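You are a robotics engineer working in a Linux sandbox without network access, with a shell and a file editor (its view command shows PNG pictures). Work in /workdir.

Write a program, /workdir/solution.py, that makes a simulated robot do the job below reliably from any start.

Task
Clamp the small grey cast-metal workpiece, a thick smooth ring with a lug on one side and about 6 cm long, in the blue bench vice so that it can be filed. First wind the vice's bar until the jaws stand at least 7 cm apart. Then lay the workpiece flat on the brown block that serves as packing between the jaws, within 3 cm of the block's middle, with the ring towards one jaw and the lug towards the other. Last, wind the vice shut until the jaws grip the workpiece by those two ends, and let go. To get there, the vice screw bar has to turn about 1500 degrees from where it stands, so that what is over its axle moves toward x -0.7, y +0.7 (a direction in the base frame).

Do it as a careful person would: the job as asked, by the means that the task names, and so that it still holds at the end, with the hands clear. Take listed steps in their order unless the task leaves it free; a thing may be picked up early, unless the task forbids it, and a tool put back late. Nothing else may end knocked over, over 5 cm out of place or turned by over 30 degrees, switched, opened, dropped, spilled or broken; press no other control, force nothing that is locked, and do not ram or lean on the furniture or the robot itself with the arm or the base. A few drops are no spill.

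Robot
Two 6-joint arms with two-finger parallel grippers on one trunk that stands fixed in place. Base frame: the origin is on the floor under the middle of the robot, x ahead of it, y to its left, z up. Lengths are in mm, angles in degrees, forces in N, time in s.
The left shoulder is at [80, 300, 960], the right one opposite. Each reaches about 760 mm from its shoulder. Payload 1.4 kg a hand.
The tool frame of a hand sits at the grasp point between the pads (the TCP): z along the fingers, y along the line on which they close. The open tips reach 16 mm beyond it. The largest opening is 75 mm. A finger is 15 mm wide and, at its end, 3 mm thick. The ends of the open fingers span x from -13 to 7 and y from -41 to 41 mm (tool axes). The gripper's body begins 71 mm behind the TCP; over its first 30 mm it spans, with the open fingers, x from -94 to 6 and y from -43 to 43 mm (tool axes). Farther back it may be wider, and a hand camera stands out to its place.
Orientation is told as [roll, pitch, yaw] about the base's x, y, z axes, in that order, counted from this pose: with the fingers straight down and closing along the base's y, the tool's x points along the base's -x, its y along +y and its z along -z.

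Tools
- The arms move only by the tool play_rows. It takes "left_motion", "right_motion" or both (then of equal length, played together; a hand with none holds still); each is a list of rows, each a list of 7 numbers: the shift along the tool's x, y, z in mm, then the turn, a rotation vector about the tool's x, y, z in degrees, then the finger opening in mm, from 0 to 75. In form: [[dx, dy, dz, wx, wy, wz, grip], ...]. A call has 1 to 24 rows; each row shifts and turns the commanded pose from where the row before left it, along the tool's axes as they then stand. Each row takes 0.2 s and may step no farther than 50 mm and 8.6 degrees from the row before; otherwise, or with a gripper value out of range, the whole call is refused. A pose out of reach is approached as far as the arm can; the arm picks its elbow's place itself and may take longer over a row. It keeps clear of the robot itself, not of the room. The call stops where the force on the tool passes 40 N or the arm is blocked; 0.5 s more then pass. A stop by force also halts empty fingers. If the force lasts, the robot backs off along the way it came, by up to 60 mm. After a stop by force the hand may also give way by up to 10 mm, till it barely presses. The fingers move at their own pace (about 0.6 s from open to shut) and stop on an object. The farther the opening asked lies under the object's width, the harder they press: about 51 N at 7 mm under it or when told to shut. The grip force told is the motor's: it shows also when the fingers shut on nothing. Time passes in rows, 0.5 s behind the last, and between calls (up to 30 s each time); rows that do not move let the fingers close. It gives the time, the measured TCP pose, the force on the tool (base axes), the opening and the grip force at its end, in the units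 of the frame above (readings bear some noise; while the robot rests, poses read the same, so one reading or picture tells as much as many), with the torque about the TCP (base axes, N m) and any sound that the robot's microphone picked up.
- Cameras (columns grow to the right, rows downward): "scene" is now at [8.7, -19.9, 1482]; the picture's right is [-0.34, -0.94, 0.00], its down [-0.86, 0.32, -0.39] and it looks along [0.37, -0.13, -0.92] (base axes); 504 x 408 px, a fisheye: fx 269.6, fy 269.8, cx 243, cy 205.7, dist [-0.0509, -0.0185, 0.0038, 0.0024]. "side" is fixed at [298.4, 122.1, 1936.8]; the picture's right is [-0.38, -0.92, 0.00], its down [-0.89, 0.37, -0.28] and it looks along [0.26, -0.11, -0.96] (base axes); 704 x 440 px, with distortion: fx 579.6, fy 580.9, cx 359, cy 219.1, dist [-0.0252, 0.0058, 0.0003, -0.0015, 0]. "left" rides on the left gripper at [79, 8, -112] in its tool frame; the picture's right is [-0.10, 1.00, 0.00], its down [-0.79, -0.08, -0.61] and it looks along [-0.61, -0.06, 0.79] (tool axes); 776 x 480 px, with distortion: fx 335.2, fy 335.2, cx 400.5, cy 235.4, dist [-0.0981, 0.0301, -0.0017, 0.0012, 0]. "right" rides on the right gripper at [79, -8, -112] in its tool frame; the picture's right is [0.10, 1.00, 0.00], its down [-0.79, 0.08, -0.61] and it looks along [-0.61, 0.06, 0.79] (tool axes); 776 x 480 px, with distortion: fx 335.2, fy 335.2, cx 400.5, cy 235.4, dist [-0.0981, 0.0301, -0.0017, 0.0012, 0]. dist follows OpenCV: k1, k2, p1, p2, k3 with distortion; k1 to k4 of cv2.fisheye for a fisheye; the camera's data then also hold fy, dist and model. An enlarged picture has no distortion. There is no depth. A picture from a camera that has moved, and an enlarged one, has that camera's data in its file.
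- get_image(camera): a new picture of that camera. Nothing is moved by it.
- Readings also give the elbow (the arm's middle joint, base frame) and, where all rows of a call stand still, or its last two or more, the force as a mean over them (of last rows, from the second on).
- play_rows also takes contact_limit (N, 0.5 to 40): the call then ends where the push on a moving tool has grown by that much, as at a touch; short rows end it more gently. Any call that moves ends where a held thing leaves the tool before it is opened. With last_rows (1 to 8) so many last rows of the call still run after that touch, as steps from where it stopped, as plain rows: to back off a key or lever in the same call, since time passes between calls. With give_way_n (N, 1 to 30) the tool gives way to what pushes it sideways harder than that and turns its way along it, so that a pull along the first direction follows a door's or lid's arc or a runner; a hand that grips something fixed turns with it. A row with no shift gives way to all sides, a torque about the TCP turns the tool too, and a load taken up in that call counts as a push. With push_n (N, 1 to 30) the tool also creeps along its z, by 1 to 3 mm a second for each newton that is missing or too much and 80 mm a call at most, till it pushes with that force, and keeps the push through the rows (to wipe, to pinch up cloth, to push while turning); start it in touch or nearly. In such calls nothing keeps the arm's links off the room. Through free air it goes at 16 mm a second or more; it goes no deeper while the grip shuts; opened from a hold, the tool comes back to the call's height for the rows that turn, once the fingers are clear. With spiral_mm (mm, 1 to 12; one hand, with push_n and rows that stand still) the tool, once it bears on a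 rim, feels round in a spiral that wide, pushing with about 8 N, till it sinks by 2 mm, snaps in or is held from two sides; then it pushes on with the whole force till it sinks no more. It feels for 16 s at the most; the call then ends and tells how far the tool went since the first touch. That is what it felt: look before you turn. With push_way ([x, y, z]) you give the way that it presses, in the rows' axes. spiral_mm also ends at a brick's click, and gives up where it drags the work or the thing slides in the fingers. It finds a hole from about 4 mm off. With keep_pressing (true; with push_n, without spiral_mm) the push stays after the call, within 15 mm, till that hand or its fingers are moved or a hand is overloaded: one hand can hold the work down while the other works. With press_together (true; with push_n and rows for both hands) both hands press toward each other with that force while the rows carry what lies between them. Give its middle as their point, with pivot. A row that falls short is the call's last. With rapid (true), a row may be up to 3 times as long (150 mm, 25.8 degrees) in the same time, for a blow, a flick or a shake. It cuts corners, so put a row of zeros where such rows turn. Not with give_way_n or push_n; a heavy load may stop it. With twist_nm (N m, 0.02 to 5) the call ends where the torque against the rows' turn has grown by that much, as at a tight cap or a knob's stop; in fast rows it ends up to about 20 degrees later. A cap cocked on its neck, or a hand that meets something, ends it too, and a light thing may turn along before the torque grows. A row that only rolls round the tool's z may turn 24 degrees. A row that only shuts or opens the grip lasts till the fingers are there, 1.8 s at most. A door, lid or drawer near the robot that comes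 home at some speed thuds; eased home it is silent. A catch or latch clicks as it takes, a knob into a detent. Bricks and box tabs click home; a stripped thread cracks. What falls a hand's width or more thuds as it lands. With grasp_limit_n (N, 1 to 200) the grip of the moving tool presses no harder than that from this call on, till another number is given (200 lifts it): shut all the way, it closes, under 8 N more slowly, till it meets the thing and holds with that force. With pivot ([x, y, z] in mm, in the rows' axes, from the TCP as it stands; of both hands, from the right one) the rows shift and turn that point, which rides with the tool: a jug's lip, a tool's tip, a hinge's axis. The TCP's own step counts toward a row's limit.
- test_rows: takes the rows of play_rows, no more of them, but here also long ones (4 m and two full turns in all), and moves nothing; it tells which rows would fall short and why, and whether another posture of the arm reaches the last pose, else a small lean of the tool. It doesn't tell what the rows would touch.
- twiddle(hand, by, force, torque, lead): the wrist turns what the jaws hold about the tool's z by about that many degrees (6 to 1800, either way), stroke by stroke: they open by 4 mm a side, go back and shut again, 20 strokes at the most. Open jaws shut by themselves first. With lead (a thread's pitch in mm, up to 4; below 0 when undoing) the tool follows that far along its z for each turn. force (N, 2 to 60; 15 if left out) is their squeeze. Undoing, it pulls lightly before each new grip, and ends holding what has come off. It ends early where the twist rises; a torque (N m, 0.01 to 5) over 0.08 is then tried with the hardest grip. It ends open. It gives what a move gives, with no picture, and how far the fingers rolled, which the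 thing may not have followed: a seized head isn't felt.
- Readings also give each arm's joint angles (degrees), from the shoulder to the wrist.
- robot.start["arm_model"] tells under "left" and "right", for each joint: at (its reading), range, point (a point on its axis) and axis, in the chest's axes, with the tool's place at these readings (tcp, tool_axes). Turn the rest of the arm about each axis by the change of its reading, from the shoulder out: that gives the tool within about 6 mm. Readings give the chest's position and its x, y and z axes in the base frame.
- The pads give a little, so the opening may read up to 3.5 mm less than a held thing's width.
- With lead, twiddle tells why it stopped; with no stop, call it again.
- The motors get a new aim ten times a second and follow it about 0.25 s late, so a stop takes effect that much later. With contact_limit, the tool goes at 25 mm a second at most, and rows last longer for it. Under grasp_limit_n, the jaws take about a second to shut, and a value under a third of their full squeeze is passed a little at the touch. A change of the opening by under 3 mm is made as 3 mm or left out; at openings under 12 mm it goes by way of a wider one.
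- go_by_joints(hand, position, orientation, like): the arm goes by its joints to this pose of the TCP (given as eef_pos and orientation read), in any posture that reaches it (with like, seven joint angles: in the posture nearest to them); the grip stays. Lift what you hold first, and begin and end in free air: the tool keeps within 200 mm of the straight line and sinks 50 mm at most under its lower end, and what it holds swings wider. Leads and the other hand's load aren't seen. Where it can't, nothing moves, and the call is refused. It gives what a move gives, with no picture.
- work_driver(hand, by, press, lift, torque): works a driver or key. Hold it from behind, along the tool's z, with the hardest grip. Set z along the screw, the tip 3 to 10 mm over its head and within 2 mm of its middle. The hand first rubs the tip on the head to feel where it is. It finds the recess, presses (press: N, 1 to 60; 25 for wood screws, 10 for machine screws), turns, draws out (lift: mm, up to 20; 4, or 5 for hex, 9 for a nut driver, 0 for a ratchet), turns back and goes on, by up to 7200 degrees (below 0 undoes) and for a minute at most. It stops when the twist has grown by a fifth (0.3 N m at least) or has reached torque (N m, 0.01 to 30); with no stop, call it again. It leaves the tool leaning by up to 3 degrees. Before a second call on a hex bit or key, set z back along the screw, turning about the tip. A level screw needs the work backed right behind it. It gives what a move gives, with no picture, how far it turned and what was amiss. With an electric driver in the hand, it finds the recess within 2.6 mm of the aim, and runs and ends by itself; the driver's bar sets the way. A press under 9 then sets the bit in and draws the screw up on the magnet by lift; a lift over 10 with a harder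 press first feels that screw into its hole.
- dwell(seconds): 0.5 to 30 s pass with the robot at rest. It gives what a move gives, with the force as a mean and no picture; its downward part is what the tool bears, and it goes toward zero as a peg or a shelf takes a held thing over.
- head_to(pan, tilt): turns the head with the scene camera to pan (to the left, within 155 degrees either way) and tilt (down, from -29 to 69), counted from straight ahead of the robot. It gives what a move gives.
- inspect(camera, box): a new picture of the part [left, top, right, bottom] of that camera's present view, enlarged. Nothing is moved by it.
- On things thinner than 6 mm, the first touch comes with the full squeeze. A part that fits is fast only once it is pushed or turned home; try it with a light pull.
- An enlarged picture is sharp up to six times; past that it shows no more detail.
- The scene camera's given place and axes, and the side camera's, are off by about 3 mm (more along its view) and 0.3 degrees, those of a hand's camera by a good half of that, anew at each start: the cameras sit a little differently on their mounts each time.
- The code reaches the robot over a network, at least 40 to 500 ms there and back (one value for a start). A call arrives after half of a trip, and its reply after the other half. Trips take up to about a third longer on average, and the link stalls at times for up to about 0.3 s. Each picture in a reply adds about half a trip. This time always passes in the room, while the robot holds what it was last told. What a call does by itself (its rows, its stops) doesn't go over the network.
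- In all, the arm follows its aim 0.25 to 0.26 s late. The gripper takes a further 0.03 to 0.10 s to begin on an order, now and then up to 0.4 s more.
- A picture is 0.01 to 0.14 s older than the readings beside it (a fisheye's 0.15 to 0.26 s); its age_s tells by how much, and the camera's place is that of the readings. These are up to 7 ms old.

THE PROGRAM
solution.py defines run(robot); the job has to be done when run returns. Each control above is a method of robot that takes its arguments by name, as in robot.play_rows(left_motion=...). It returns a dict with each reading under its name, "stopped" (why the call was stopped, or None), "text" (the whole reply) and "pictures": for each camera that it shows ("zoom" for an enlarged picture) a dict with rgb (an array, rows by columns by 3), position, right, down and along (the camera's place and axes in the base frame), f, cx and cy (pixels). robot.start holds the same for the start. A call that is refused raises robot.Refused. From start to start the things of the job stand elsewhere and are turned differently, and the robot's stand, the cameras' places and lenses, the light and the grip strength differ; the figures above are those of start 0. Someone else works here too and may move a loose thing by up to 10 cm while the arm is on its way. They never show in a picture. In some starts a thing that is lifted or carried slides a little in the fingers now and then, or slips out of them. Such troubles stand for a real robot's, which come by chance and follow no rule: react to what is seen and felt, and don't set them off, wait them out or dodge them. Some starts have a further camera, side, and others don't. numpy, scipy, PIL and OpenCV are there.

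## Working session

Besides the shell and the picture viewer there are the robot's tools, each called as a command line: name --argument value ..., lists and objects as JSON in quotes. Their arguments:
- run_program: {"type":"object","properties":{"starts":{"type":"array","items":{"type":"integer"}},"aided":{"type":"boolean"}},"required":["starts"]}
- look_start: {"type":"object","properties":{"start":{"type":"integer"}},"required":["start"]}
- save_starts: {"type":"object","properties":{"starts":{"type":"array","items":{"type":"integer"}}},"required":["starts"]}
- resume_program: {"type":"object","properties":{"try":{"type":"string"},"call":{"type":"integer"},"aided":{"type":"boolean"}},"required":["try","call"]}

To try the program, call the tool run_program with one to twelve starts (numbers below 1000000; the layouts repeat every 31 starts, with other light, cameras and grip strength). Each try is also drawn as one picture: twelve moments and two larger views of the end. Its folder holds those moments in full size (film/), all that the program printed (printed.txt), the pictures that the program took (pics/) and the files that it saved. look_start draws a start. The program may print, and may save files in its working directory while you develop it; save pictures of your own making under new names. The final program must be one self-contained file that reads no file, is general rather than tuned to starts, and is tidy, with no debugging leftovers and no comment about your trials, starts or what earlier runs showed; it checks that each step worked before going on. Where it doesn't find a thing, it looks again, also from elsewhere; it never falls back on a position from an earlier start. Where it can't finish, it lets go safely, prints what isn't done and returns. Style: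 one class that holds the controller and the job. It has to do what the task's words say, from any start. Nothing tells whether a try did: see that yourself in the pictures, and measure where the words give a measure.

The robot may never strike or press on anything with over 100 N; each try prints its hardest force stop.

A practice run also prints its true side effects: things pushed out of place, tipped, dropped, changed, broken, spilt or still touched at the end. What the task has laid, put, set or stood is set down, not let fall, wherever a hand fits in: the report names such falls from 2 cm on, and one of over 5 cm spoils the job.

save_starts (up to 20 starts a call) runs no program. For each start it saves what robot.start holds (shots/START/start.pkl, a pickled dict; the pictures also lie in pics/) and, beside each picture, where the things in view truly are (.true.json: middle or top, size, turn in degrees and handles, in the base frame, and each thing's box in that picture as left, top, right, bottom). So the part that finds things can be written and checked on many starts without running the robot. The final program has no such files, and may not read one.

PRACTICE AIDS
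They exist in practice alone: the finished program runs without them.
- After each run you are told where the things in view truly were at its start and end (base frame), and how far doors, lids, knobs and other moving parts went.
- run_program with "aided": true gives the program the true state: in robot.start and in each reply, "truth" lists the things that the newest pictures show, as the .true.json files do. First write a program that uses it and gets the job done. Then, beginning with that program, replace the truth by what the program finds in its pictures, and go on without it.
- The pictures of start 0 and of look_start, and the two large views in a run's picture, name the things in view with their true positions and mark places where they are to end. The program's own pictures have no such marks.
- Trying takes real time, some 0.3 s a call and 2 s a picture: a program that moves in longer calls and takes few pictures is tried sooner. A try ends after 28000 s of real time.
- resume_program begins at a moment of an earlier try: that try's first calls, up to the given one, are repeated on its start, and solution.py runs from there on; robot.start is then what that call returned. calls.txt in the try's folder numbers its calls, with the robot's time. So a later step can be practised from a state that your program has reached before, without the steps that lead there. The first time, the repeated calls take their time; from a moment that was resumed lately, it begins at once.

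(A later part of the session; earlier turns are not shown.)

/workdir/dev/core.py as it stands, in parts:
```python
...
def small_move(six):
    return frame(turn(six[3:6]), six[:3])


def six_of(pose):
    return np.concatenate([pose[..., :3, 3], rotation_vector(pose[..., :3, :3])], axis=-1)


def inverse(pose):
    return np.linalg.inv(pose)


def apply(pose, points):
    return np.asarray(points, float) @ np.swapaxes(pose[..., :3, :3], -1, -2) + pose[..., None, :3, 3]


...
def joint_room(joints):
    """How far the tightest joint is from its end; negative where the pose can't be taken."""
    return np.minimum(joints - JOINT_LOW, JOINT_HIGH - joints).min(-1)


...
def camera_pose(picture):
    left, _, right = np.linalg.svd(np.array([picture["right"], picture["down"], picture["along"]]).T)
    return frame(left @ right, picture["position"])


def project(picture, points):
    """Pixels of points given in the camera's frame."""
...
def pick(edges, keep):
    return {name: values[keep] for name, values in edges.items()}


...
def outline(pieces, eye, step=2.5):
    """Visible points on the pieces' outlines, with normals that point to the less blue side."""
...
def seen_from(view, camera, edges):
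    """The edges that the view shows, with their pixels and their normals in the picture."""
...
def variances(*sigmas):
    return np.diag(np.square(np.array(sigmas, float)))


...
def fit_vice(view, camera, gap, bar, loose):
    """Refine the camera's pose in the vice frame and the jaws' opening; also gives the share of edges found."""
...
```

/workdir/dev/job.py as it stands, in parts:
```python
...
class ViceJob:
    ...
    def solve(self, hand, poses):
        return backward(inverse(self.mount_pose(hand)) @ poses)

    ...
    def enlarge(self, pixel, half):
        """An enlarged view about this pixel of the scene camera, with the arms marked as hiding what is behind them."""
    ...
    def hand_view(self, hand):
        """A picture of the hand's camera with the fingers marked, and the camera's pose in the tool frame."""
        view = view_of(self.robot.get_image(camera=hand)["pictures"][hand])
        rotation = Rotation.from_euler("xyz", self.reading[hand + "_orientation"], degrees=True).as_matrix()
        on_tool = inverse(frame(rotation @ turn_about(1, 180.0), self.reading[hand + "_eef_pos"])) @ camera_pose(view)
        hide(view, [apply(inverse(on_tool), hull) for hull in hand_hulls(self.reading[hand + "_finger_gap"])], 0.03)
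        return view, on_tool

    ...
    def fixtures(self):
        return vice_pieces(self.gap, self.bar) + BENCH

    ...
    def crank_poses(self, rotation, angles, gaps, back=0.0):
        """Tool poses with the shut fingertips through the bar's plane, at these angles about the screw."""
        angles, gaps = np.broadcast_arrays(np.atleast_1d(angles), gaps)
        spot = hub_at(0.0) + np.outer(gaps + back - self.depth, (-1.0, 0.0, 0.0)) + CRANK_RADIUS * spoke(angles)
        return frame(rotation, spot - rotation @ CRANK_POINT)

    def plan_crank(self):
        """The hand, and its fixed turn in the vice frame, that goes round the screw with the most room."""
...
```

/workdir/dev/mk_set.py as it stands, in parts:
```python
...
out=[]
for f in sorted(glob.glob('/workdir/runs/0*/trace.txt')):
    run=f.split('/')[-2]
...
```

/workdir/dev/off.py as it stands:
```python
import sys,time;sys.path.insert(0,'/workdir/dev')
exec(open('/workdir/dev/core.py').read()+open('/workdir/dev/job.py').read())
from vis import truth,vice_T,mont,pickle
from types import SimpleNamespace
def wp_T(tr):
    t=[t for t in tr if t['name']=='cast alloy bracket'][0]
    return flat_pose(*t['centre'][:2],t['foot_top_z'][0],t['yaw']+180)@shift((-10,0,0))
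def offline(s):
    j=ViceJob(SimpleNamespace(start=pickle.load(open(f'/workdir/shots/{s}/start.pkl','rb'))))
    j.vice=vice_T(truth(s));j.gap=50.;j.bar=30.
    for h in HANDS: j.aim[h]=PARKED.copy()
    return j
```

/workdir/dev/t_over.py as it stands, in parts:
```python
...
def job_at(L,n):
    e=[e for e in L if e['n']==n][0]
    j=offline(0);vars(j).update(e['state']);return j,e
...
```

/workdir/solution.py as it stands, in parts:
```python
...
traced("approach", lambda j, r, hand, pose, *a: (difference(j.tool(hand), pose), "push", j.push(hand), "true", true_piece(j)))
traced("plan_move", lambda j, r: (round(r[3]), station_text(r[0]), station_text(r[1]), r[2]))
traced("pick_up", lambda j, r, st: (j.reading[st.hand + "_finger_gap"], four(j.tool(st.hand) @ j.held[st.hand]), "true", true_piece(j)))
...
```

run_program --starts '[4,5,17,21,23]' --aided true

```text
start 4: the program ran to its end; ended at 71 s after 47 calls; force stops 0; side effects: none; picture: runs/017_start4/film.png
truly, at the start (base frame, mm): vice screw bar middle [475.0, -70.0, 914.0], turned to 3000.0 degrees (shut 0.0, open 200.0); cast alloy bracket middle [806.0, 86.0, 877.0], turned 48.0 degrees; sanding block middle [572.0, -70.0, 945.0], turned -90.0 degrees; front wheel axle middle [630.0, 259.0, 878.0], turned 0.0 degrees; axle nut middle [630.0, 167.0, 878.0], turned 0.0 degrees; vice jaw middle [550.0, -70.0, 938.0], slid to 50.0 (shut 0.0, open 80.0); greasy drive sprocket middle [690.0, 260.0, 873.0], turned -90.0 degrees
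truly, at the end (base frame, mm): vice screw bar middle [450.0, -70.0, 914.0], turned to 4487.6 degrees (shut 0.0, open 200.0); cast alloy bracket middle [806.0, 86.0, 877.0], turned 48.0 degrees; sanding block middle [547.0, -70.0, 945.0], turned -90.0 degrees; vice jaw middle [525.0, -70.0, 938.0], slid to 74.8 (shut 0.0, open 80.0); front wheel axle middle [630.0, 259.0, 878.0], turned 0.0 degrees; axle nut middle [630.0, 167.0, 878.0], turned 0.0 degrees
truly, parts that move: vice screw bar turns from 0 (shut) to 200 (open) degrees: 3000 at the start, 3000 to 4487.6 on the way, 4487.6 at the end; vice jaw slides from 0 (shut) to 80 (open) mm: 50 at the start, 50 to 74.8 on the way, 74.8 at the end; kitchen scale tare button slides from 0 (shut) to 2 (open) mm: -0 at the start, -0 to -0 on the way, -0 at the end
Traceback (most recent call last):
OverflowError: cannot convert float infinity to integer

start 5: the program ran to its end; ended at 75 s after 43 calls; force stops 0; side effects: none; picture: runs/017_start5/film.png
truly, at the start (base frame, mm): vice screw bar middle [525.0, -70.0, 914.0], turned to 3000.0 degrees (shut 0.0, open 200.0); cast alloy bracket middle [818.0, 130.0, 877.0], turned 62.0 degrees; sanding block middle [622.0, -70.0, 945.0], turned -90.0 degrees; front wheel axle middle [680.0, 259.0, 878.0], turned 0.0 degrees; vice jaw middle [600.0, -70.0, 938.0], slid to 50.0 (shut 0.0, open 80.0); axle nut middle [680.0, 167.0, 878.0], turned 0.0 degrees; greasy drive sprocket middle [740.0, 260.0, 873.0], turned -90.0 degrees
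truly, at the end (base frame, mm): vice screw bar middle [500.0, -70.0, 914.0], turned to 4491.5 degrees (shut 0.0, open 200.0); cast alloy bracket middle [818.0, 130.0, 877.0], turned 62.0 degrees; sanding block middle [597.0, -70.0, 945.0], turned -90.0 degrees; vice jaw middle [575.0, -70.0, 938.0], slid to 74.9 (shut 0.0, open 80.0)
truly, parts that move: vice screw bar turns from 0 (shut) to 200 (open) degrees: 3000 at the start, 3000 to 4491.5 on the way, 4491.5 at the end; vice jaw slides from 0 (shut) to 80 (open) mm: 50 at the start, 50 to 74.9 on the way, 74.9 at the end; kitchen scale tare button slides from 0 (shut) to 2 (open) mm: -0 at the start, -0 to -0 on the way, -0 at the end
Traceback (most recent call last):
OverflowError: cannot convert float infinity to integer

start 17: the program ran to its end; ended at 428 s after 251 calls; force stops 0; side effects: none; picture: runs/017_start17/film.png
truly, at the start (base frame, mm): vice screw bar middle [633.0, -103.0, 914.0], turned to 3000.0 degrees (shut 0.0, open 200.0); cast alloy bracket middle [755.0, 211.0, 877.0], turned -7.0 degrees; sanding block middle [701.0, -34.0, 945.0], turned -45.0 degrees; front wheel axle middle [510.0, 240.0, 878.0], turned 45.0 degrees; greasy drive sprocket middle [552.0, 283.0, 873.0], turned -45.0 degrees; axle nut middle [575.0, 175.0, 878.0], turned 45.0 degrees; kitchen scale tare button middle [692.0, 360.0, 887.0], slid to -0.0 (shut 0.0, open 2.0); kitchen scale middle [714.0, 460.0, 877.0], turned -45.0 degrees; round engine cover middle [536.0, 627.0, 877.0], turned -25.0 degrees; vice jaw middle [686.0, -50.0, 938.0], slid to 50.0 (shut 0.0, open 80.0)
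truly, at the end (base frame, mm): vice screw bar middle [615.0, -120.0, 914.0], turned to 4492.0 degrees (shut 0.0, open 200.0); cast alloy bracket middle [680.0, -37.0, 969.0], turned 36.0 degrees; sanding block middle [684.0, -51.0, 945.0], turned -45.0 degrees; front wheel axle middle [510.0, 240.0, 878.0], turned 45.0 degrees; greasy drive sprocket middle [552.0, 283.0, 873.0], turned -45.0 degrees; axle nut middle [575.0, 175.0, 878.0], turned 45.0 degrees; round engine cover middle [536.0, 627.0, 877.0], turned -25.0 degrees
truly, parts that move: vice screw bar turns from 0 (shut) to 200 (open) degrees: 3000 at the start, 3000 to 4492 on the way, 4492 at the end; kitchen scale tare button slides from 0 (shut) to 2 (open) mm: -0 at the start, -0 to -0 on the way, -0 at the end; vice jaw slides from 0 (shut) to 80 (open) mm: 50 at the start, 50 to 74.9 on the way, 74.9 at the end; bench grinder switch turns from -7 (shut) to 7 (open) degrees: -7 at the start, -7 to -7 on the way, -7 at the end; bench grinder wheels turns from 0 (shut) to 180 (open) degrees: 0 at the start, 0 to 0 on the way, 0 at the end
Traceback (most recent call last):
OverflowError: cannot convert float infinity to integer

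start 21: the program ran to its end; ended at 72 s after 43 calls; force stops 0; side effects: none; picture: runs/017_start21/film.png
truly, at the start (base frame, mm): vice screw bar middle [425.0, -120.0, 914.0], turned to 3000.0 degrees (shut 0.0, open 200.0); cast alloy bracket middle [717.0, 89.0, 877.0], turned 79.0 degrees; sanding block middle [522.0, -120.0, 945.0], turned -90.0 degrees; front wheel axle middle [580.0, 209.0, 878.0], turned 0.0 degrees; vice jaw middle [500.0, -120.0, 938.0], slid to 50.0 (shut 0.0, open 80.0); axle nut middle [580.0, 117.0, 878.0], turned 0.0 degrees; greasy drive sprocket middle [640.0, 210.0, 873.0], turned -90.0 degrees; kitchen scale tare button middle [794.0, 165.0, 887.0], slid to -0.0 (shut 0.0, open 2.0); red sorting tray middle [770.0, -520.0, 978.0], turned -90.0 degrees
truly, at the end (base frame, mm): vice screw bar middle [400.0, -120.0, 914.0], turned to 4489.8 degrees (shut 0.0, open 200.0); cast alloy bracket middle [717.0, 89.0, 877.0], turned 79.0 degrees; sanding block middle [497.0, -120.0, 945.0], turned -90.0 degrees; vice jaw middle [475.0, -120.0, 938.0], slid to 74.8 (shut 0.0, open 80.0); front wheel axle middle [580.0, 209.0, 878.0], turned 0.0 degrees; axle nut middle [580.0, 117.0, 878.0], turned 0.0 degrees
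truly, parts that move: vice screw bar turns from 0 (shut) to 200 (open) degrees: 3000 at the start, 3000 to 4489.8 on the way, 4489.8 at the end; vice jaw slides from 0 (shut) to 80 (open) mm: 50 at the start, 50 to 74.8 on the way, 74.8 at the end; kitchen scale tare button slides from 0 (shut) to 2 (open) mm: -0 at the start, -0 to -0 on the way, -0 at the end
Traceback (most recent call last):
OverflowError: cannot convert float infinity to integer

start 23: the program ran to its end; ended at 64 s after 43 calls; force stops 0; side effects: none; picture: runs/017_start23/film.png
truly, at the start (base frame, mm): vice screw bar middle [475.0, -20.0, 914.0], turned to 3000.0 degrees (shut 0.0, open 200.0); cast alloy bracket middle [705.0, 87.0, 877.0], turned -155.0 degrees; sanding block middle [572.0, -20.0, 945.0], turned -90.0 degrees; front wheel axle middle [630.0, 309.0, 878.0], turned 0.0 degrees; axle nut middle [630.0, 217.0, 878.0], turned 0.0 degrees; greasy drive sprocket middle [690.0, 310.0, 873.0], turned -90.0 degrees; vice jaw middle [550.0, -20.0, 938.0], slid to 50.0 (shut 0.0, open 80.0); red sorting tray middle [820.0, -420.0, 978.0], turned -90.0 degrees; kitchen scale tare button middle [844.0, 265.0, 887.0], slid to -0.0 (shut 0.0, open 2.0)
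truly, at the end (base frame, mm): vice screw bar middle [450.0, -20.0, 914.0], turned to 4491.6 degrees (shut 0.0, open 200.0); cast alloy bracket middle [705.0, 87.0, 877.0], turned -155.0 degrees; sanding block middle [547.0, -20.0, 945.0], turned -90.0 degrees; vice jaw middle [525.0, -20.0, 938.0], slid to 74.9 (shut 0.0, open 80.0); front wheel axle middle [630.0, 309.0, 878.0], turned 0.0 degrees; axle nut middle [630.0, 217.0, 878.0], turned 0.0 degrees
truly, parts that move: vice screw bar turns from 0 (shut) to 200 (open) degrees: 3000 at the start, 3000 to 4491.6 on the way, 4491.6 at the end; vice jaw slides from 0 (shut) to 80 (open) mm: 50 at the start, 50 to 74.9 on the way, 74.9 at the end; kitchen scale tare button slides from 0 (shut) to 2 (open) mm: -0 at the start, -0 to -0 on the way, -0 at the end
Traceback (most recent call last):
OverflowError: cannot convert float infinity to integer
```

```bash
cd /workdir && sed -i 's/(round(r\[3\]), station_text/(np.round(r[3]), station_text/' dev/hook.py && grep -v "push_bar\|sight_vice\|hand fit" runs/017_start17/trace.txt | cut -c1-170 | head -100
```

```text
#11 t=17 find_vice: [715. , -16. , 869.1, 0. , 0. , 45.4], 50.1, 30.0
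#11 t=17 plan_crank: right, [ 9.3, -3.4, -1.7], [ 2.9, 9.2, -2.5]
#18 t=28 approach: [ 1.4, 0.9, -0.5, 0.2, 0.2, -0.1], push, [ 0.3, -0.1, -0.3], true, [189.7, 127.2, 0. , 128. , 18. , 0. ]
#47 t=80 measure_vice: 50.2, 30.0, [3000.4, 50.0]
#54 t=91 approach: [ 0.6, 0.2, -1.2, -0.2, 0. , 0. ], push, [ 1.2, -0.5, -0.5], true, [189.7, 127.2, 0. , 128. , 18. , 0. ]
#85 t=145 measure_vice: 51.8, 90.0, [3058.8, 51.0]
#92 t=156 approach: [ 0.6, 0.4, 0.2, -0.1, -0.4, 0.1], push, [ 2. , -0.1, -0. ], true, [190.2, 127.2, 0. , 128. , 18. , 0. ]
#116 t=201 measure_vice: 62.8, 97.5, [3285.1, 54.8]
#123 t=212 approach: [-0.7, -0.1, -2.7, 0.4, 0.2, -0.3], push, [ 0.6, -0.3, -0.2], true, [189.9, 127.9, 0. , 128. , 18. , 0. ]
#169 t=276 measure_vice: 66.4, 16.5, [3517.2, 58.6]
#175 t=286 approach: [ 0.1, 1.9, -2.1, 0.3, 0.2, 0. ], push, [ 3.7, -0.9, -1.1], true, [189.6, 127.2, 0. , 128. , 18. , 0. ]
#192 t=317 measure_vice: 69.4, 66.0, [4116.0, 68.6]
#198 t=327 approach: [0.9, 0.4, 0.5, 0.3, 0. , 0.4], push, [ 1.1, -0.3, 0. ], true, [189.5, 127.2, 0. , 128. , 18. , 0. ]
#211 t=350 measure_vice: 75.7, 82.5, [4492.0, 74.9]
#212 t=350 find_workpiece: [191.8, 126.7, -0. , 128.2, 0. ], true, [189.5, 127.9, 0. , 128. , 18. , 0. ]
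#213 t=350 plan_move: 72, l [191.8 126.7 -0. ] az-52 t57 l9, l [ 58. 166. 0.] az-10 t57 l4, 170.0
   track: ring 1.00 lug 0.98 [ 0.8  0.  -1.8 -0.2 -0.  -0.7]
#215 t=359 sight_workpiece: [192.6, 126.8, -1.2, 127.6, 0. ], true, [189.5, 127.9, 0. , 128. , 18. , 0. ], [-0.6, 0.2, 0.1, 2.8, -2.4, -0.3, 1.8, -2. , 1.4]
#218 t=365 approach: [ 1.6, -0.3, 1.1, 0.1, -0.2, 0.1], push, [ 0.6, -1.1, -1.2], true, [189.5, 127.9, 0. , 128. , 18. , 0. ]
#220 t=369 pick_up: 32.4, [192.9, 127. , 29.3, 127.5, 2.1], true, [195. , 133.3, 29. , 132. , 20. , 2. ]
#223 t=374 approach: [-0.6, -0.9, 1.5, 0.1, -0. , -0.3], push, [-0.6, 0.7, 1.6], true, [ 59. , 161.9, 44. , 176. , 21. , 4. ]
#226 t=378 approach: [ 1.3, -0.2, 3.2, -0.5, -0.5, 0.2], push, [ 1. , -0.5, -1.1], true, [ 58.3, 165.5, 8. , 176. , 19. , 1. ]
#228 t=382 put_down: [ 59.5, 165.7, 0. , 170.2, 0. ], true, [ 58.3, 170. , 0. , -174. , 18. , 0. ]
#230 t=386 find_workpiece: [ 61.5, 170.1, 0. , -175.3, 0. ], true, [ 58.3, 170. , 0. , -174. , 18. , 0. ]
#231 t=386 plan_move: 45, r [ 61.5 170.1 0. ] az5 t69 l4, r [-27.8 14. 92. ] az0 t63 l9, 180.0
   track: ring 0.81 lug 0.46 [ 2.7 -5.5  1.9  0.2 -0.1 -1.2]
#233 t=394 sight_workpiece: [ 62.6, 165.6, 0.9, -176.4, 0. ], true, [ 58.3, 170. , 0. , -174. , 18. , 0. ], [ 1. , -0.4, 1.2, -7.6, 0.1, 4.3, -10.6, -10.1, -4.1]
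#237 t=401 approach: [-3.6, 0.6, 0.1, 0.1, -0.5, -0.1], push, [-1.5, -0.4, -1. ], true, [ 58.3, 169.9, 0. , -175. , 18. , 0. ]
#239 t=405 pick_up: 32.7, [ 63.6, 167.1, 30.2, -176.1, 1.3], true, [ 59. , 161.4, 25. , -179. , 21. , 2. ]
#243 t=413 approach: [ 0.7, -0.7, -9.3, 0.6, 0.6, -0.2], push, [-1. , -0.2, 1.6], true, [-37.2, 14.3, 130. , 173. , 20. , 2. ]
#246 t=417 approach: [-0.5, -0.1, 3.5, -0.1, -0.2, 0.1], push, [ 1.8, -0.4, -1.4], true, [-35.8, 14.3, 104. , 173. , 18. , 1. ]
#248 t=421 put_down: [ -28.3, 13.9, 92. , -180. , 0. ], true, [-35.1, 11.9, 92. , 171. , 18. , 0. ]
#250 t=424 find_workpiece: [-31.9, 11.8, 92. , 168.1, 0. ], true, [-35.1, 11.9, 92. , 171. , 18. , 0. ]
Traceback (most recent call last):
  File "solution.py", line 1597, in run
    j.run()
    ~~~~~^^
  File "solution.py", line 1467, in run
    self.next_step()[1]()
    ~~~~~~~~~~~~~~~~~~~^^
  File "solution.py", line 1421, in move_workpiece
    pick, put, yaw, cost, stage_costs = self.plan_move()
                                        ~~~~~~~~~~~~~~^^
  File "solution.py", line 1517, in method
    text = str(show(self, result, *args)).replace("np.float64", "").replace("array", "").replace("(", "").replace(")", "").replace("'", "")
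               ~~~~^^^^^^^^^^^^^^^^^^^^^
  File "solution.py", line 1577, in <lambda>
    traced("plan_move", lambda j, r: (round(r[3]), station_text(r[0]), station_text(r[1]), r[2]))
                                      ~~~~~^^^^^^
OverflowError: cannot convert float infinity to integer
```

```bash
cd /workdir && sed -n 1,42p runs/017_start17/trace.txt | cut -c1-200; grep "hand fit\|sight_vice" runs/017_start17/trace.txt | sed -n 5,40p | cut -c1-200; cat dev/t_over.py
```

```text
#11 t=17 find_vice: [715. , -16. , 869.1, 0. , 0. , 45.4], 50.1, 30.0
#11 t=17 plan_crank: right, [ 9.3, -3.4, -1.7], [ 2.9, 9.2, -2.5]
   hand fit: found 0.72 cam miss [-0.8 -3.8 -1.5 -5.4  6.3 10. ] tcp miss [-10.    2.8   3.4] sigma [7.2 3.7 1.9 1.  1.3 1.9]
#14 t=23 sight_vice: right, [ 0.6, -0.8, 0.4, -6.2, 2. , 4. , -6.6, 1.8, -2.2]
   hand fit: found 0.83 cam miss [  0.1  11.6 -14.6   1.4   1.1  -1.1] tcp miss [-12.8   7.4   5.8] sigma [8.5 4.1 6.6 1.1 1.7 2.1]
#16 t=26 sight_vice: right, [ 0.2, -0.8, 0.6, -7.3, 0.6, 4.1, -6.8, 1.7, -2.8]
#18 t=28 approach: [ 1.4, 0.9, -0.5, 0.2, 0.2, -0.1], push, [ 0.3, -0.1, -0.3], true, [189.7, 127.2, 0. , 128. , 18. , 0. ]
#20 t=32 push_bar: by 73 ff 0.00 felt 0.03 finger 9 bar 30 gap 50.1 R 59 x -1.0, [3000.4, 50.0], [-1.1, 0.6, 0.4]
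#21 t=33 push_bar: by 40 ff 0.01 felt -0.04 finger 51 bar 68 gap 50.7 R 64 x 1.2, [3000.4, 50.0], [-0. , -0.5, 0.4]
#22 t=35 push_bar: by 40 ff 0.00 felt -0.02 finger 86 bar 103 gap 51.3 R 63 x 1.4, [3000.4, 50.0], [-0.2, -0.2, 0.3]
#23 t=36 push_bar: by 100 ff 0.00 felt -0.02 finger 188 bar 205 gap 53.0 R 58 x 0.5, [3000.4, 50.0], [ 0.2, 0.4, -0.1]
#24 t=39 push_bar: by 100 ff 0.00 felt 0.03 finger 280 bar 297 gap 54.6 R 62 x -0.1, [3000.4, 50.0], [-2. , 0.3, 0.4]
#25 t=40 push_bar: by 100 ff 0.01 felt -0.01 finger 384 bar 401 gap 56.3 R 57 x 2.4, [3000.4, 50.0], [-3.9, 0.4, 1.4]
#26 t=43 push_bar: by 100 ff 0.00 felt 0.01 finger 483 bar 500 gap 57.9 R 65 x -1.7, [3000.4, 50.0], [ 2.3, -0.1, -0. ]
#27 t=45 push_bar: by 100 ff 0.00 felt -0.01 finger 584 bar 601 gap 59.6 R 63 x -0.1, [3000.4, 50.0], [ 0.2, 0.1, -0.1]
#28 t=47 push_bar: by 100 ff 0.00 felt 0.00 finger 683 bar 700 gap 61.3 R 63 x 1.3, [3000.4, 50.0], [-1.5, 0.1, -0. ]
#29 t=49 push_bar: by 100 ff 0.00 felt 0.00 finger 777 bar 794 gap 62.8 R 68 x 0.6, [3000.4, 50.0], [ 2.1, -0.4, -0.3]
#30 t=51 push_bar: by 100 ff 0.00 felt -0.01 finger 875 bar 892 gap 64.5 R 61 x -0.5, [3000.4, 50.0], [1. , 0.1, 0.1]
#31 t=53 push_bar: by 100 ff 0.00 felt -0.00 finger 965 bar 982 gap 66.0 R 65 x -1.7, [3000.4, 50.0], [-0.8, 0.3, 0. ]
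#32 t=55 push_bar: by 100 ff 0.00 felt 0.02 finger 1063 bar 1080 gap 67.6 R 60 x 2.6, [3000.4, 50.0], [-3.6, 0.2, 0.2]
#33 t=57 push_bar: by 100 ff 0.01 felt -0.00 finger 1160 bar 1177 gap 69.2 R 65 x 0.2, [3000.4, 50.0], [ 1.4, -0.3, -0. ]
#34 t=59 push_bar: by 100 ff 0.00 felt -0.03 finger 1260 bar 1277 gap 70.9 R 58 x 1.6, [3000.4, 50.0], [-1. , 0.5, 0.4]
#35 t=61 push_bar: by 100 ff 0.00 felt 0.01 finger 1353 bar 1370 gap 72.4 R 60 x 0.1, [3000.4, 50.0], [-2.1, 0.6, 0.1]
#36 t=63 push_bar: by 100 ff 0.00 felt -0.01 finger 1454 bar 1471 gap 74.1 R 58 x 1.7, [3000.4, 50.0], [-2.9, 0.1, 0.9]
#37 t=65 push_bar: by 100 ff 0.00 felt -0.05 finger 1551 bar 1568 gap 75.7 R 63 x 1.3, [3000.4, 50.0], [-0.6, -0.2, 1. ]
#38 t=67 push_bar: by 100 ff 0.00 felt -0.02 finger 1653 bar 1670 gap 77.5 R 59 x 1.0, [3000.4, 50.0], [-0.3, 0.4, -0. ]
#39 t=68 push_bar: by 40 ff 0.00 felt 0.01 finger 1685 bar 1702 gap 78.0 R 65 x -1.2, [3000.4, 50.0], [-1.3, 0.6, 0.5]
#40 t=70 push_bar: by 8 ff 0.00 felt 0.02 finger 1686 bar 1703 gap 78.0 R 65 x -0.6, [3000.4, 50.0], [-1.6, 0.6, 0.7]
#41 t=71 push_bar: by 7 ff 0.01 felt 0.03 finger 1687 bar 1704 gap 78.0 R 66 x -0.9, [3000.4, 50.0], [-1.1, 0.4, 0.7]
#42 t=72 push_bar: by 6 ff 0.02 felt 0.03 finger 1688 bar 1705 gap 78.0 R 65 x -0.6, [3000.4, 50.0], [-1. , 0.3, 0.6]
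#43 t=73 push_bar: by 0 ff 0.00 felt 0.01 finger 1689 bar 1706 gap 78.0 R 64 x 0.3, [3000.4, 50.0], [-0.2, 0.1, 0.3]
#44 t=74 push_bar: by -36 ff 0.00 felt 0.02 finger 1655 bar 1706 gap 78.0 R 60 x 1.3, [3000.4, 50.0], [ 0.2, -0.4, 0. ]
#47 t=80 measure_vice: 50.2, 30.0, [3000.4, 50.0]
   hand fit: found 0.73 cam miss [ 1.5  1.6  3.8 -0.1 -1.6 -0.2] tcp miss [-0.  -4.3 -0.9] sigma [7.6 3.4 2.2 1.  1.7 1.6]
#50 t=86 sight_vice: right, [ 0.3, -0.9, 0.8, -6.9, 1.2, 4.3, -4.9, 0.4, -2.6]
   hand fit: found 0.88 cam miss [  2.4   8.5 -14.4   1.2  -0.   -2. ] tcp miss [-10.7   9.    5.3] sigma [7.6 3.6 6.1 1.1 1.6 2. ]
#52 t=88 sight_vice: right, [ 0.1, -0.8, 0.9, -7.6, 0.3, 4.3, -5.6, 0.5, -2.6]
#54 t=91 approach: [ 0.6, 0.2, -1.2, -0.2, 0. , 0. ], push, [ 1.2, -0.5, -0.5], true, [189.7, 127.2, 0. , 128. , 18. , 0. ]
#56 t=94 push_bar: by 73 ff 0.00 felt 0.03 finger 6 bar 30 gap 50.2 R 58 x 2.8, [3001.1, 50.0], [-2.1, 0.6, 0.9]
#57 t=96 push_bar: by 40 ff 0.02 felt 0.14 finger 25 bar 42 gap 50.4 R 56 x -1.0, [3015.7, 50.3], [-0.6, 2.7, -0.1]
#58 t=97 push_bar: by 40 ff 0.08 felt 0.13 finger 49 bar 66 gap 50.8 R 55 x -2.0, [3034.0, 50.6], [ 6.1, 1.8, -1.6]
#59 t=99 push_bar: by 100 ff 0.10 felt -0.03 finger 154 bar 171 gap 52.5 R 74 x -1.0, [3057.8, 51.0], [0.1, 0.3, 0.2]
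   hand fit: found 0.73 cam miss [ 1.5  1.6  3.8 -0.1 -1.6 -0.2] tcp miss [-0.  -4.3 -0.9] sigma [7.6 3.4 2.2 1.  1.7 1.6]
#50 t=86 sight_vice: right, [ 0.3, -0.9, 0.8, -6.9, 1.2, 4.3, -4.9, 0.4, -2.6]
   hand fit: found 0.88 cam miss [  2.4   8.5 -14.4   1.2  -0.   -2. ] tcp miss [-10.7   9.    5.3] sigma [7.6 3.6 6.1 1.1 1.6 2. ]
#52 t=88 sight_vice: right, [ 0.1, -0.8, 0.9, -7.6, 0.3, 4.3, -5.6, 0.5, -2.6]
   hand fit: found 0.70 cam miss [ 4.6  4.4 -1.9  0.6 -1.8 -1.4] tcp miss [-2.8  0.2  2.9] sigma [7.3 5.2 3.2 1.5 1.6 1.6]
#88 t=151 sight_vice: right, [ 0.2, -1. , 1.1, -6.9, 0.7, 4.2, -5.7, -0.8, -2.1]
   hand fit: found 0.74 cam miss [-0.6  7.4 -2.8  1.7 -0.  -0.5] tcp miss [-3.1 -1.   1.1] sigma [6.8 5.9 3.3 1.8 1.6 1.3]
#90 t=153 sight_vice: right, [ 0.2, -1.1, 1.1, -6.7, 0.5, 4.2, -6.6, -1.7, -1.9]
   hand fit: found 0.81 cam miss [-4.   6.4 -8.8 -0.3  0.1  0.5] tcp miss [-11.9   2.8  -2.2] sigma [6.3 4.  3.  1.1 1.3 1.4]
#119 t=207 sight_vice: right, [ 0.3, -1.1, 1.4, -7.1, 0.8, 4.4, -8.3, -4.4, -2.3]
   hand fit: found 0.74 cam miss [-8.5  2.  -4.   0.5  2.6  1.9] tcp miss [-3.5  1.  -4.1] sigma [4.3 4.8 2.8 1.5 1.2 0.6]
#121 t=209 sight_vice: right, [ 0.2, -0.8, 1.6, -8.5, 0.2, 4.7, -9.3, -5.3, -3.6]
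   hand fit: found 0.80 cam miss [ 4.8 -8.4  1.2 -3.4 -1.6 -0.5] tcp miss [-1.2  3.3  1.1] sigma [5.  4.5 2.5 1.4 1.2 1.1]
#172 t=282 sight_vice: right, [ 0.3, -0.8, 1.5, -8.5, 0.8, 4.7, -9. , -5.5, -3.5]
   hand fit: found 0.80 cam miss [  5.1  10.7 -19.1   1.2  -1.   -2.9] tcp miss [-14.9  12.1   7. ] sigma [5.1 2.9 5.3 0.9 1.1 1.5]
#174 t=285 sight_vice: right, [ 0. , -0.7, 1.6, -8.9, -0.2, 4.7, -9.5, -5. , -2.1]
   hand fit: found 0.75 cam miss [-0.6 -9.8  1.5 -2.6 -1.3  0.8] tcp miss [ 0.6  2.2 -5.9] sigma [5.4 4.9 2.5 1.6 1.4 1. ]
#195 t=323 sight_vice: right, [ 0. , -0.6, 1.9, -9. , 0.2, 5. , -7.2, -4. , -3.4]
   hand fit: found 0.72 cam miss [ 3.4  1.8  0.   1.6 -0.1 -0.3] tcp miss [3.4 0.4 2.6] sigma [6.  4.  2.3 1.2 1.4 1.4]
#197 t=325 sight_vice: right, [ 0.1, -0.7, 1.9, -8.8, -0.4, 5. , -6.2, -3.5, -3.1]
   hand fit: found 0.83 cam miss [-6.  -1.1 -7.   3.3  1.3  1.1] tcp miss [-4.   0.2 -9.8] sigma [1.1 1.9 1.  0.3 0.3 0.2]
#215 t=359 sight_vice: left, [-0.6, 0.2, 0.1, 2.7, -2.4, -0.3, 1.6, -2. , 1.2]
   hand fit: found 0.83 cam miss [ 0.5 -0.1  0.6 -0.1 -1.3  0.7] tcp miss [-0.4 -3.4 -0.1] sigma [2.1 2.5 1.  0.6 0.6 0.7]
#222 t=372 sight_vice: left, [-0.6, 0.3, -0.1, 2.6, -2.2, 0.2, 2.5, -3.3, 1.4]
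   hand fit: found 0.61 cam miss [ 4.5 -2.  -8.8  0.7  1.8 -1.3] tcp miss [-7.7  9.  -6.4] sigma [3.6 2.3 2.2 0.5 0.7 0.7]
#233 t=394 sight_vice: right, [ 0.8, -0.5, 1.3, -7.6, -0.2, 4.4, -9.5, -8.1, -3.4]
   hand fit: found 0.79 cam miss [-7.8  1.6 -0.4  2.4  1.3 -0.3] tcp miss [ 3.6 -4.3 -3. ] sigma [1.3 0.4 0.3 0.2 0.5 0.2]
#241 t=410 sight_vice: right, [ 1. , -0.5, 2.2, -6.2, 0.5, 2.5, -4.1, -9.8, 2.9]
"""t_over.py run n... : hand pictures with the model drawn as the job believed after the picture"""
from off import *
np.set_printoptions(precision=1,suppress=True,linewidth=200)
def job_at(L,n):
    e=[e for e in L if e['n']==n][0]
    j=offline(0);vars(j).update(e['state']);return j,e
def draw(img,view,camera,pieces,col):
    ed=outline(pieces,camera[:3,3],1.5)
    P=apply(inverse(camera),ed['point']);ok=P[:,2]>15
    for p in project(view,P[ok]).astype(int): cv2.circle(img,tuple(p.tolist()),0,col,-1)
if __name__=='__main__':
    L=pickle.load(open(sys.argv[1]+'/log.pkl','rb'));ims=[]
    for n in map(int,sys.argv[2:]):
        j,e=job_at(L,n);hand=e['kwargs']['camera']
        j.robot=SimpleNamespace(get_image=lambda camera:e['reply'])
        view,on_tool=j.hand_view(hand)
        img=view['rgb'].copy()
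        draw(img,view,j.tool(hand)@on_tool,j.fixtures(),(255,0,0))
        nx=[x for x in L if x['n']==n+1]
        if nx: j.error=nx[0]['state']['error']
        draw(img,view,j.tool(hand)@on_tool,j.fixtures(),(0,255,0))
        if j.piece is not None:
            pose=j.piece if j.held[hand] is None else j.tool(hand)@j.held[hand]
            draw(img,view,j.tool(hand)@on_tool,placed(WORKPIECE,pose),(255,255,0))
        tip=project(view,apply(inverse(on_tool),[(6.5,0,16),(-5,0,16)])).astype(int)
        for p in tip: cv2.circle(img,tuple(p.tolist()),2,(255,0,255),-1)
        ims.append(img)
    while len(ims)%2 and len(ims)>1: ims.append(0*ims[0])
    out=ims[0] if len(ims)==1 else np.vstack([np.hstack(ims[k:k+2]) for k in range(0,len(ims),2)])
    cv2.imwrite('/workdir/v/over.png',out[...,::-1])
```

```bash
cd /workdir/dev && export OMP_NUM_THREADS=1; python3 t_over.py ../runs/017_start17 14 16 119 174
```

```text
(no output)
```

View /workdir/v/over.png

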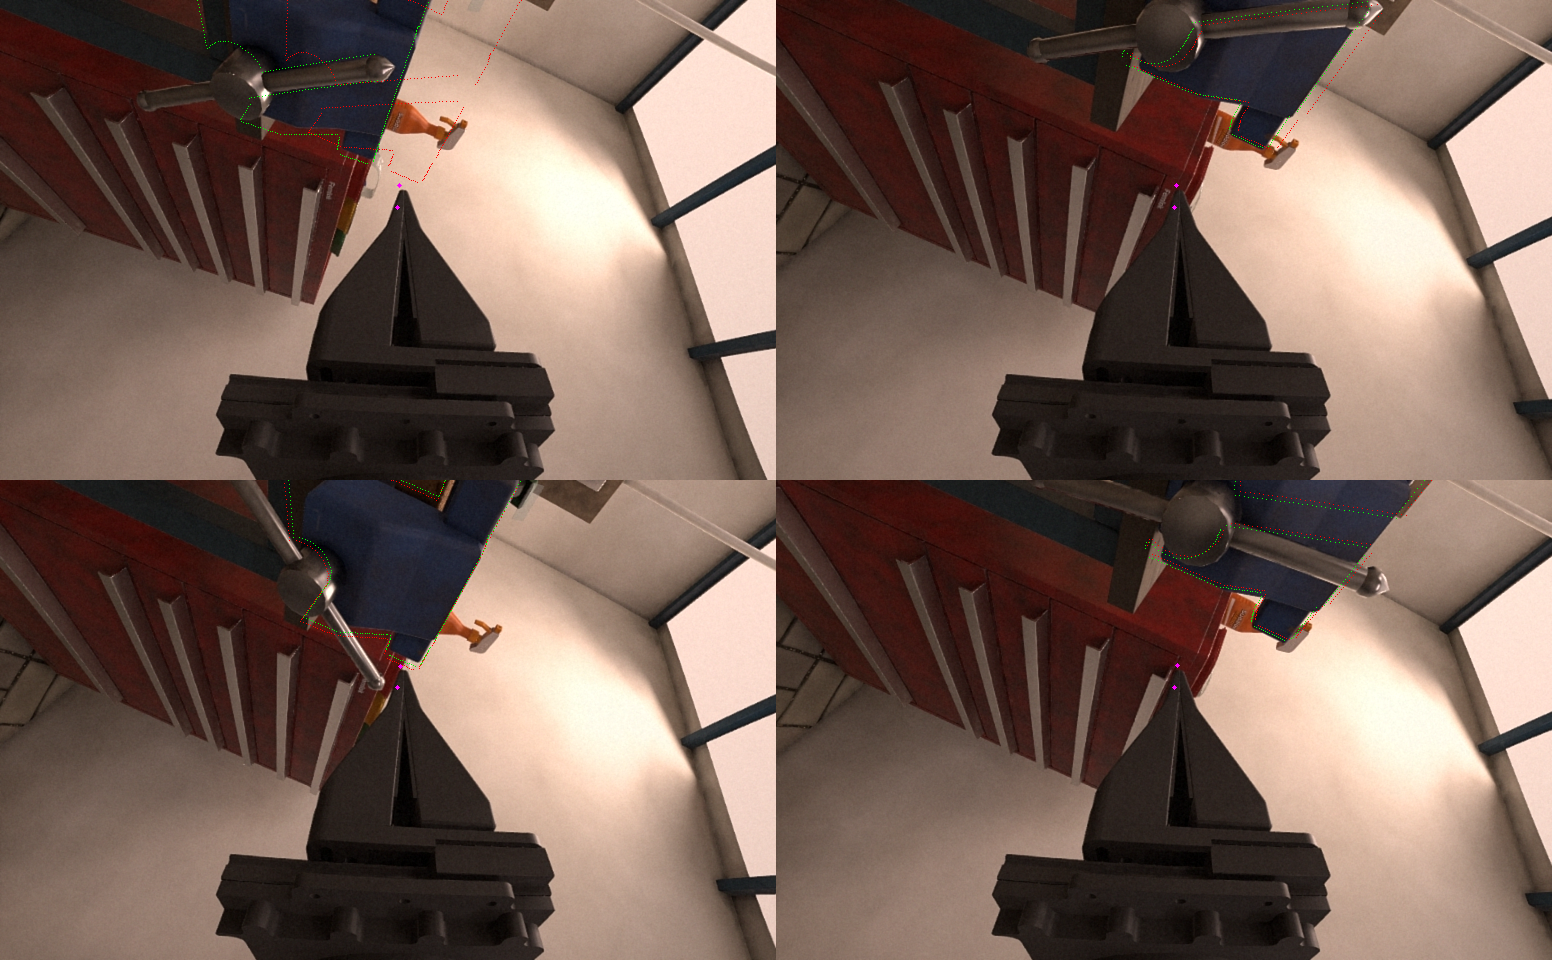

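```bash
cd /workdir/dev && cat > t_stand.py <<'EOF'
from t_over import *
L=pickle.load(open('../runs/017_start17/log.pkl','rb'));j,e=job_at(L,14)
j.robot=SimpleNamespace(get_image=lambda camera:e['reply']);views={'right':j.hand_view('right')}
L=pickle.load(open('../runs/016_start9/log.pkl','rb'))
n=[x['n'] for x in L if x['name']=='get_image' and x['kwargs']['camera']=='left'][0]
j,e=job_at(L,n);j.robot=SimpleNamespace(get_image=lambda camera:e['reply']);views['left']=j.hand_view('left')
def info(j,hand,pose):
    view,on_tool=views[hand];camera=pose@on_tool
    ed=seen_from(view,camera,outline(j.fixtures(),camera[:3,3],2.0));ed=pick(ed,np.isin(ed['part'],('vice','jaw','block')))
    if len(ed['part'])<30: return 0,np.zeros((6,6))
    back=inverse(camera);ps=np.median(apply(back,ed['point'])[:,2])/view['f']
    J=np.stack([((project(view,apply(inverse(small_move(1e-3*a))@back,ed['point']))-ed['pixel'])*ed['across']).sum(1)/1e-3 for a in np.eye(6)],1)
    return len(J),J.T@J/(3*np.hypot(.7,.6/ps))**2*0.6
seen=set()
for s in range(31):
    j=offline(s);j.wish=dict(j.aim);key=tuple(six_of(j.vice).round(-1))
    if key in seen: continue
    seen.add(key)
    hand,R=j.plan_crank();side=np.degrees(np.arctan2(R[1,0],R[2,0]))
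    print(s,six_of(j.vice)[[0,1,5]],hand,R[:,2],'camera side %.0f'%side)
    if s not in(0,17,8,3): continue
    for back in (45,90,130):
        row=[]
        for a in range(-180,180,30):
            pose=j.crank_poses(R,side+a,50.,back)[0];n,I=info(j,hand,pose)
            on_tool=views[hand][1];C=np.linalg.inv(I+np.linalg.inv(variances(30,30,30,10,10,10)))
            tip=inverse(on_tool)[:3,3];G=(pose@on_tool)[:3,:3]@np.c_[np.eye(3),np.radians(np.cross(np.eye(3),tip).T)]
            row.append('%d:%d/%.1f%s'%(a,n,np.sqrt((G@C@G.T)[0,0]),'' if joint_room(j.solve(hand,pose))>0 else '!'))
        print('   ',back,' '.join(row))
EOF
export OMP_NUM_THREADS=1; python3 t_stand.py
```

```text
0 [648.7  54.7  45. ] right [ 0.9  0.3 -0.2] camera side -105
    45 -180:71/4.8 -150:150/1.5 -120:192/0.9 -90:244/1.1 -60:339/0.9 -30:436/0.8 0:451/0.7 30:367/1.0 60:317/0.9 90:204/1.1 120:126/1.1 150:77/2.3
    90 -180:73/5.6 -150:132/1.9 -120:190/1.3 -90:224/1.1 -60:306/1.2 -30:382/1.0 0:415/1.0 30:372/1.1 60:259/1.3 90:170/1.4 120:111/1.7 150:64/3.5
    130 -180:67/11.1 -150:84/3.5 -120:156/1.9 -90:216/1.5 -60:291/1.3 -30:328/1.3 0:332/1.4 30:306/1.7 60:189/2.0 90:131/1.9 120:81/3.6 150:61/4.4
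1 [547. -70.   0.] left [ 0.9 -0.3 -0.2] camera side 90
2 [478.7 -82.7 -45. ] left [ 0.8 -0.3 -0.5] camera side 103
3 [ 547. -120.    0.] left [ 0.9 -0.3 -0.2] camera side 90
    45 -180:99/3.9 -150:110/1.9 -120:147/1.1 -90:317/0.7 -60:284/1.1 -30:343/0.9 0:340/0.9 30:359/0.8 60:299/0.9 90:201/0.9 120:209/0.9 150:134/1.6
    90 -180:86/6.4 -150:96/4.0 -120:141/1.8 -90:224/1.4 -60:250/1.3 -30:274/1.3 0:325/1.2 30:296/1.2 60:275/1.1 90:206/1.3 120:180/1.3 150:88/5.5
    130 -180:35/12.8 -150:66/7.0 -120:117/4.4 -90:195/2.7 -60:211/1.6 -30:226/1.7 0:255/1.8 30:247/1.5 60:238/1.4 90:208/1.5 120:110/2.8 150:66/4.6
4 [597. -70.   0.] left [ 0.9 -0.3 -0.2] camera side 90
5 [647. -70.   0.] left [ 0.9 -0.3 -0.2] camera side 90
6 [ 597. -120.    0.] left [ 0.9 -0.3 -0.2] camera side 90
12 [ 547. -170.    0.] left [ 0.9 -0.3 -0.2] camera side 90
13 [506.7 337.7  45. ] right [ 0.9 -0.3 -0.2] camera side 90
15 [506.7 266.7  45. ] right [ 0.9 -0.3 -0.2] camera side 105
16 [ 597. -170.    0.] left [ 0.9 -0.3 -0.2] camera side 90
17 [718.7 -16.3  45. ] right [ 0.9 -0.3 -0.2] camera side 105
    45 -180:122/2.9 -150:115/3.3 -120:137/1.0 -90:208/1.0 -60:349/0.9 -30:351/1.1 0:403/0.9 30:443/0.8 60:454/0.8 90:344/0.8 120:262/0.8 150:206/1.0
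    90 -180:124/3.1 -150:125/3.3 -120:134/1.9 -90:183/1.4 -60:332/1.2 -30:364/1.1 0:472/0.9 30:458/0.9 60:446/0.9 90:349/0.9 120:234/1.1 150:131/2.4
    130 -180:104/7.2 -150:103/6.2 -120:127/3.6 -90:166/1.9 -60:296/1.6 -30:387/1.2 0:471/1.0 30:459/1.0 60:434/1.0 90:307/1.1 120:199/1.6 150:152/2.1
23 [597. -20.   0.] left [ 0.9 -0.3 -0.3] camera side 90
27 [ 647. -120.    0.] left [ 0.9 -0.3 -0.2] camera side 90
```

```bash
cd /workdir/dev && cat > t_meas.py <<'EOF'
from off import *
import glob,re
np.set_printoptions(precision=2,suppress=True,linewidth=200)
for f in sorted(glob.glob('/workdir/runs/0*/trace.txt')):
    run=f.split('/')[-2]
    if not any(a in run for a in sys.argv[1:]): continue
    ns=[(int(m.group(1)),float(m.group(2))) for m in re.finditer(r'#(\d+) t=\d+ measure_vice:.*, ([\d.]+)\]',open(f).read())]
    L={e['n']:e for e in pickle.load(open(f.replace('trace.txt','log.pkl'),'rb'))}
    for n,t in ns:
        e=L[n];j=offline(0);vars(j).update(e['state']);j.robot=SimpleNamespace(inspect=lambda **k:e['reply'])
        j.scene=dict(hidden=np.zeros((408,504)))
        view=j.enlarge(np.array([200,200]),50);camera=j.scene_to_vice@camera_pose(view);t0=time.time()
        fits=sorted([fit_vice(view,camera,g,None,False)[1:] for g in np.arange(44.,83,3)],key=lambda f:-f[1])
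        other=[f for f in fits if abs(f[0]-fits[0][0])>2]
        print(run,n,'true',t+2,np.array(fits[0]),'next',np.array(other[0]),'%.1fs'%(time.time()-t0))
EOF
export OMP_NUM_THREADS=1; python3 t_meas.py 017_start17 016_start0 016_start9 014_start13 014_start2
```

```text
014_start13 43 true 77.0 [77.31  0.83] next [69.68  0.63] 0.2s
014_start13 95 true 60.9 [61.29  0.8 ] next [67.71  0.63] 0.2s
014_start13 112 true 60.9 [61.33  0.81] next [67.66  0.63] 0.2s
014_start2 40 true 76.8 [76.35  0.86] next [68.57  0.67] 0.2s
014_start2 111 true 60.9 [60.31  0.82] next [52.15  0.68] 0.2s
014_start2 126 true 60.9 [60.21  0.82] next [67.58  0.69] 0.2s
016_start0 42 true 76.9 [76.4   0.85] next [68.65  0.67] 0.2s
016_start0 116 true 60.9 [60.23  0.82] next [67.67  0.69] 0.2s
016_start0 134 true 60.9 [60.2   0.82] next [67.86  0.69] 0.2s
016_start9 41 true 76.8 [76.73  0.84] next [68.79  0.65] 0.2s
016_start9 91 true 76.8 [76.46  0.83] next [68.8   0.63] 0.2s
016_start9 161 true 76.8 [76.42  0.78] next [68.72  0.61] 0.2s
016_start9 235 true 60.9 [60.5   0.77] next [67.65  0.63] 0.2s
016_start9 252 true 60.9 [60.47  0.77] next [67.61  0.64] 0.2s
017_start17 47 true 52.0 [49.92  0.83] next [57.99  0.68] 0.2s
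017_start17 85 true 53.0 [51.81  0.83] next [58.71  0.71] 0.2s
017_start17 116 true 56.8 [55.13  0.85] next [62.28  0.7 ] 0.2s
017_start17 169 true 60.6 [59.08  0.84] next [66.34  0.69] 0.2s
017_start17 192 true 70.6 [69.37  0.83] next [76.34  0.7 ] 0.2s
017_start17 211 true 76.9 [75.66  0.85] next [67.87  0.66] 0.2s
```

```bash
cd /workdir/dev && export OMP_NUM_THREADS=1; python3 t_over.py ../runs/017_start17 215 222 233 241
```

```text
(no output)
```

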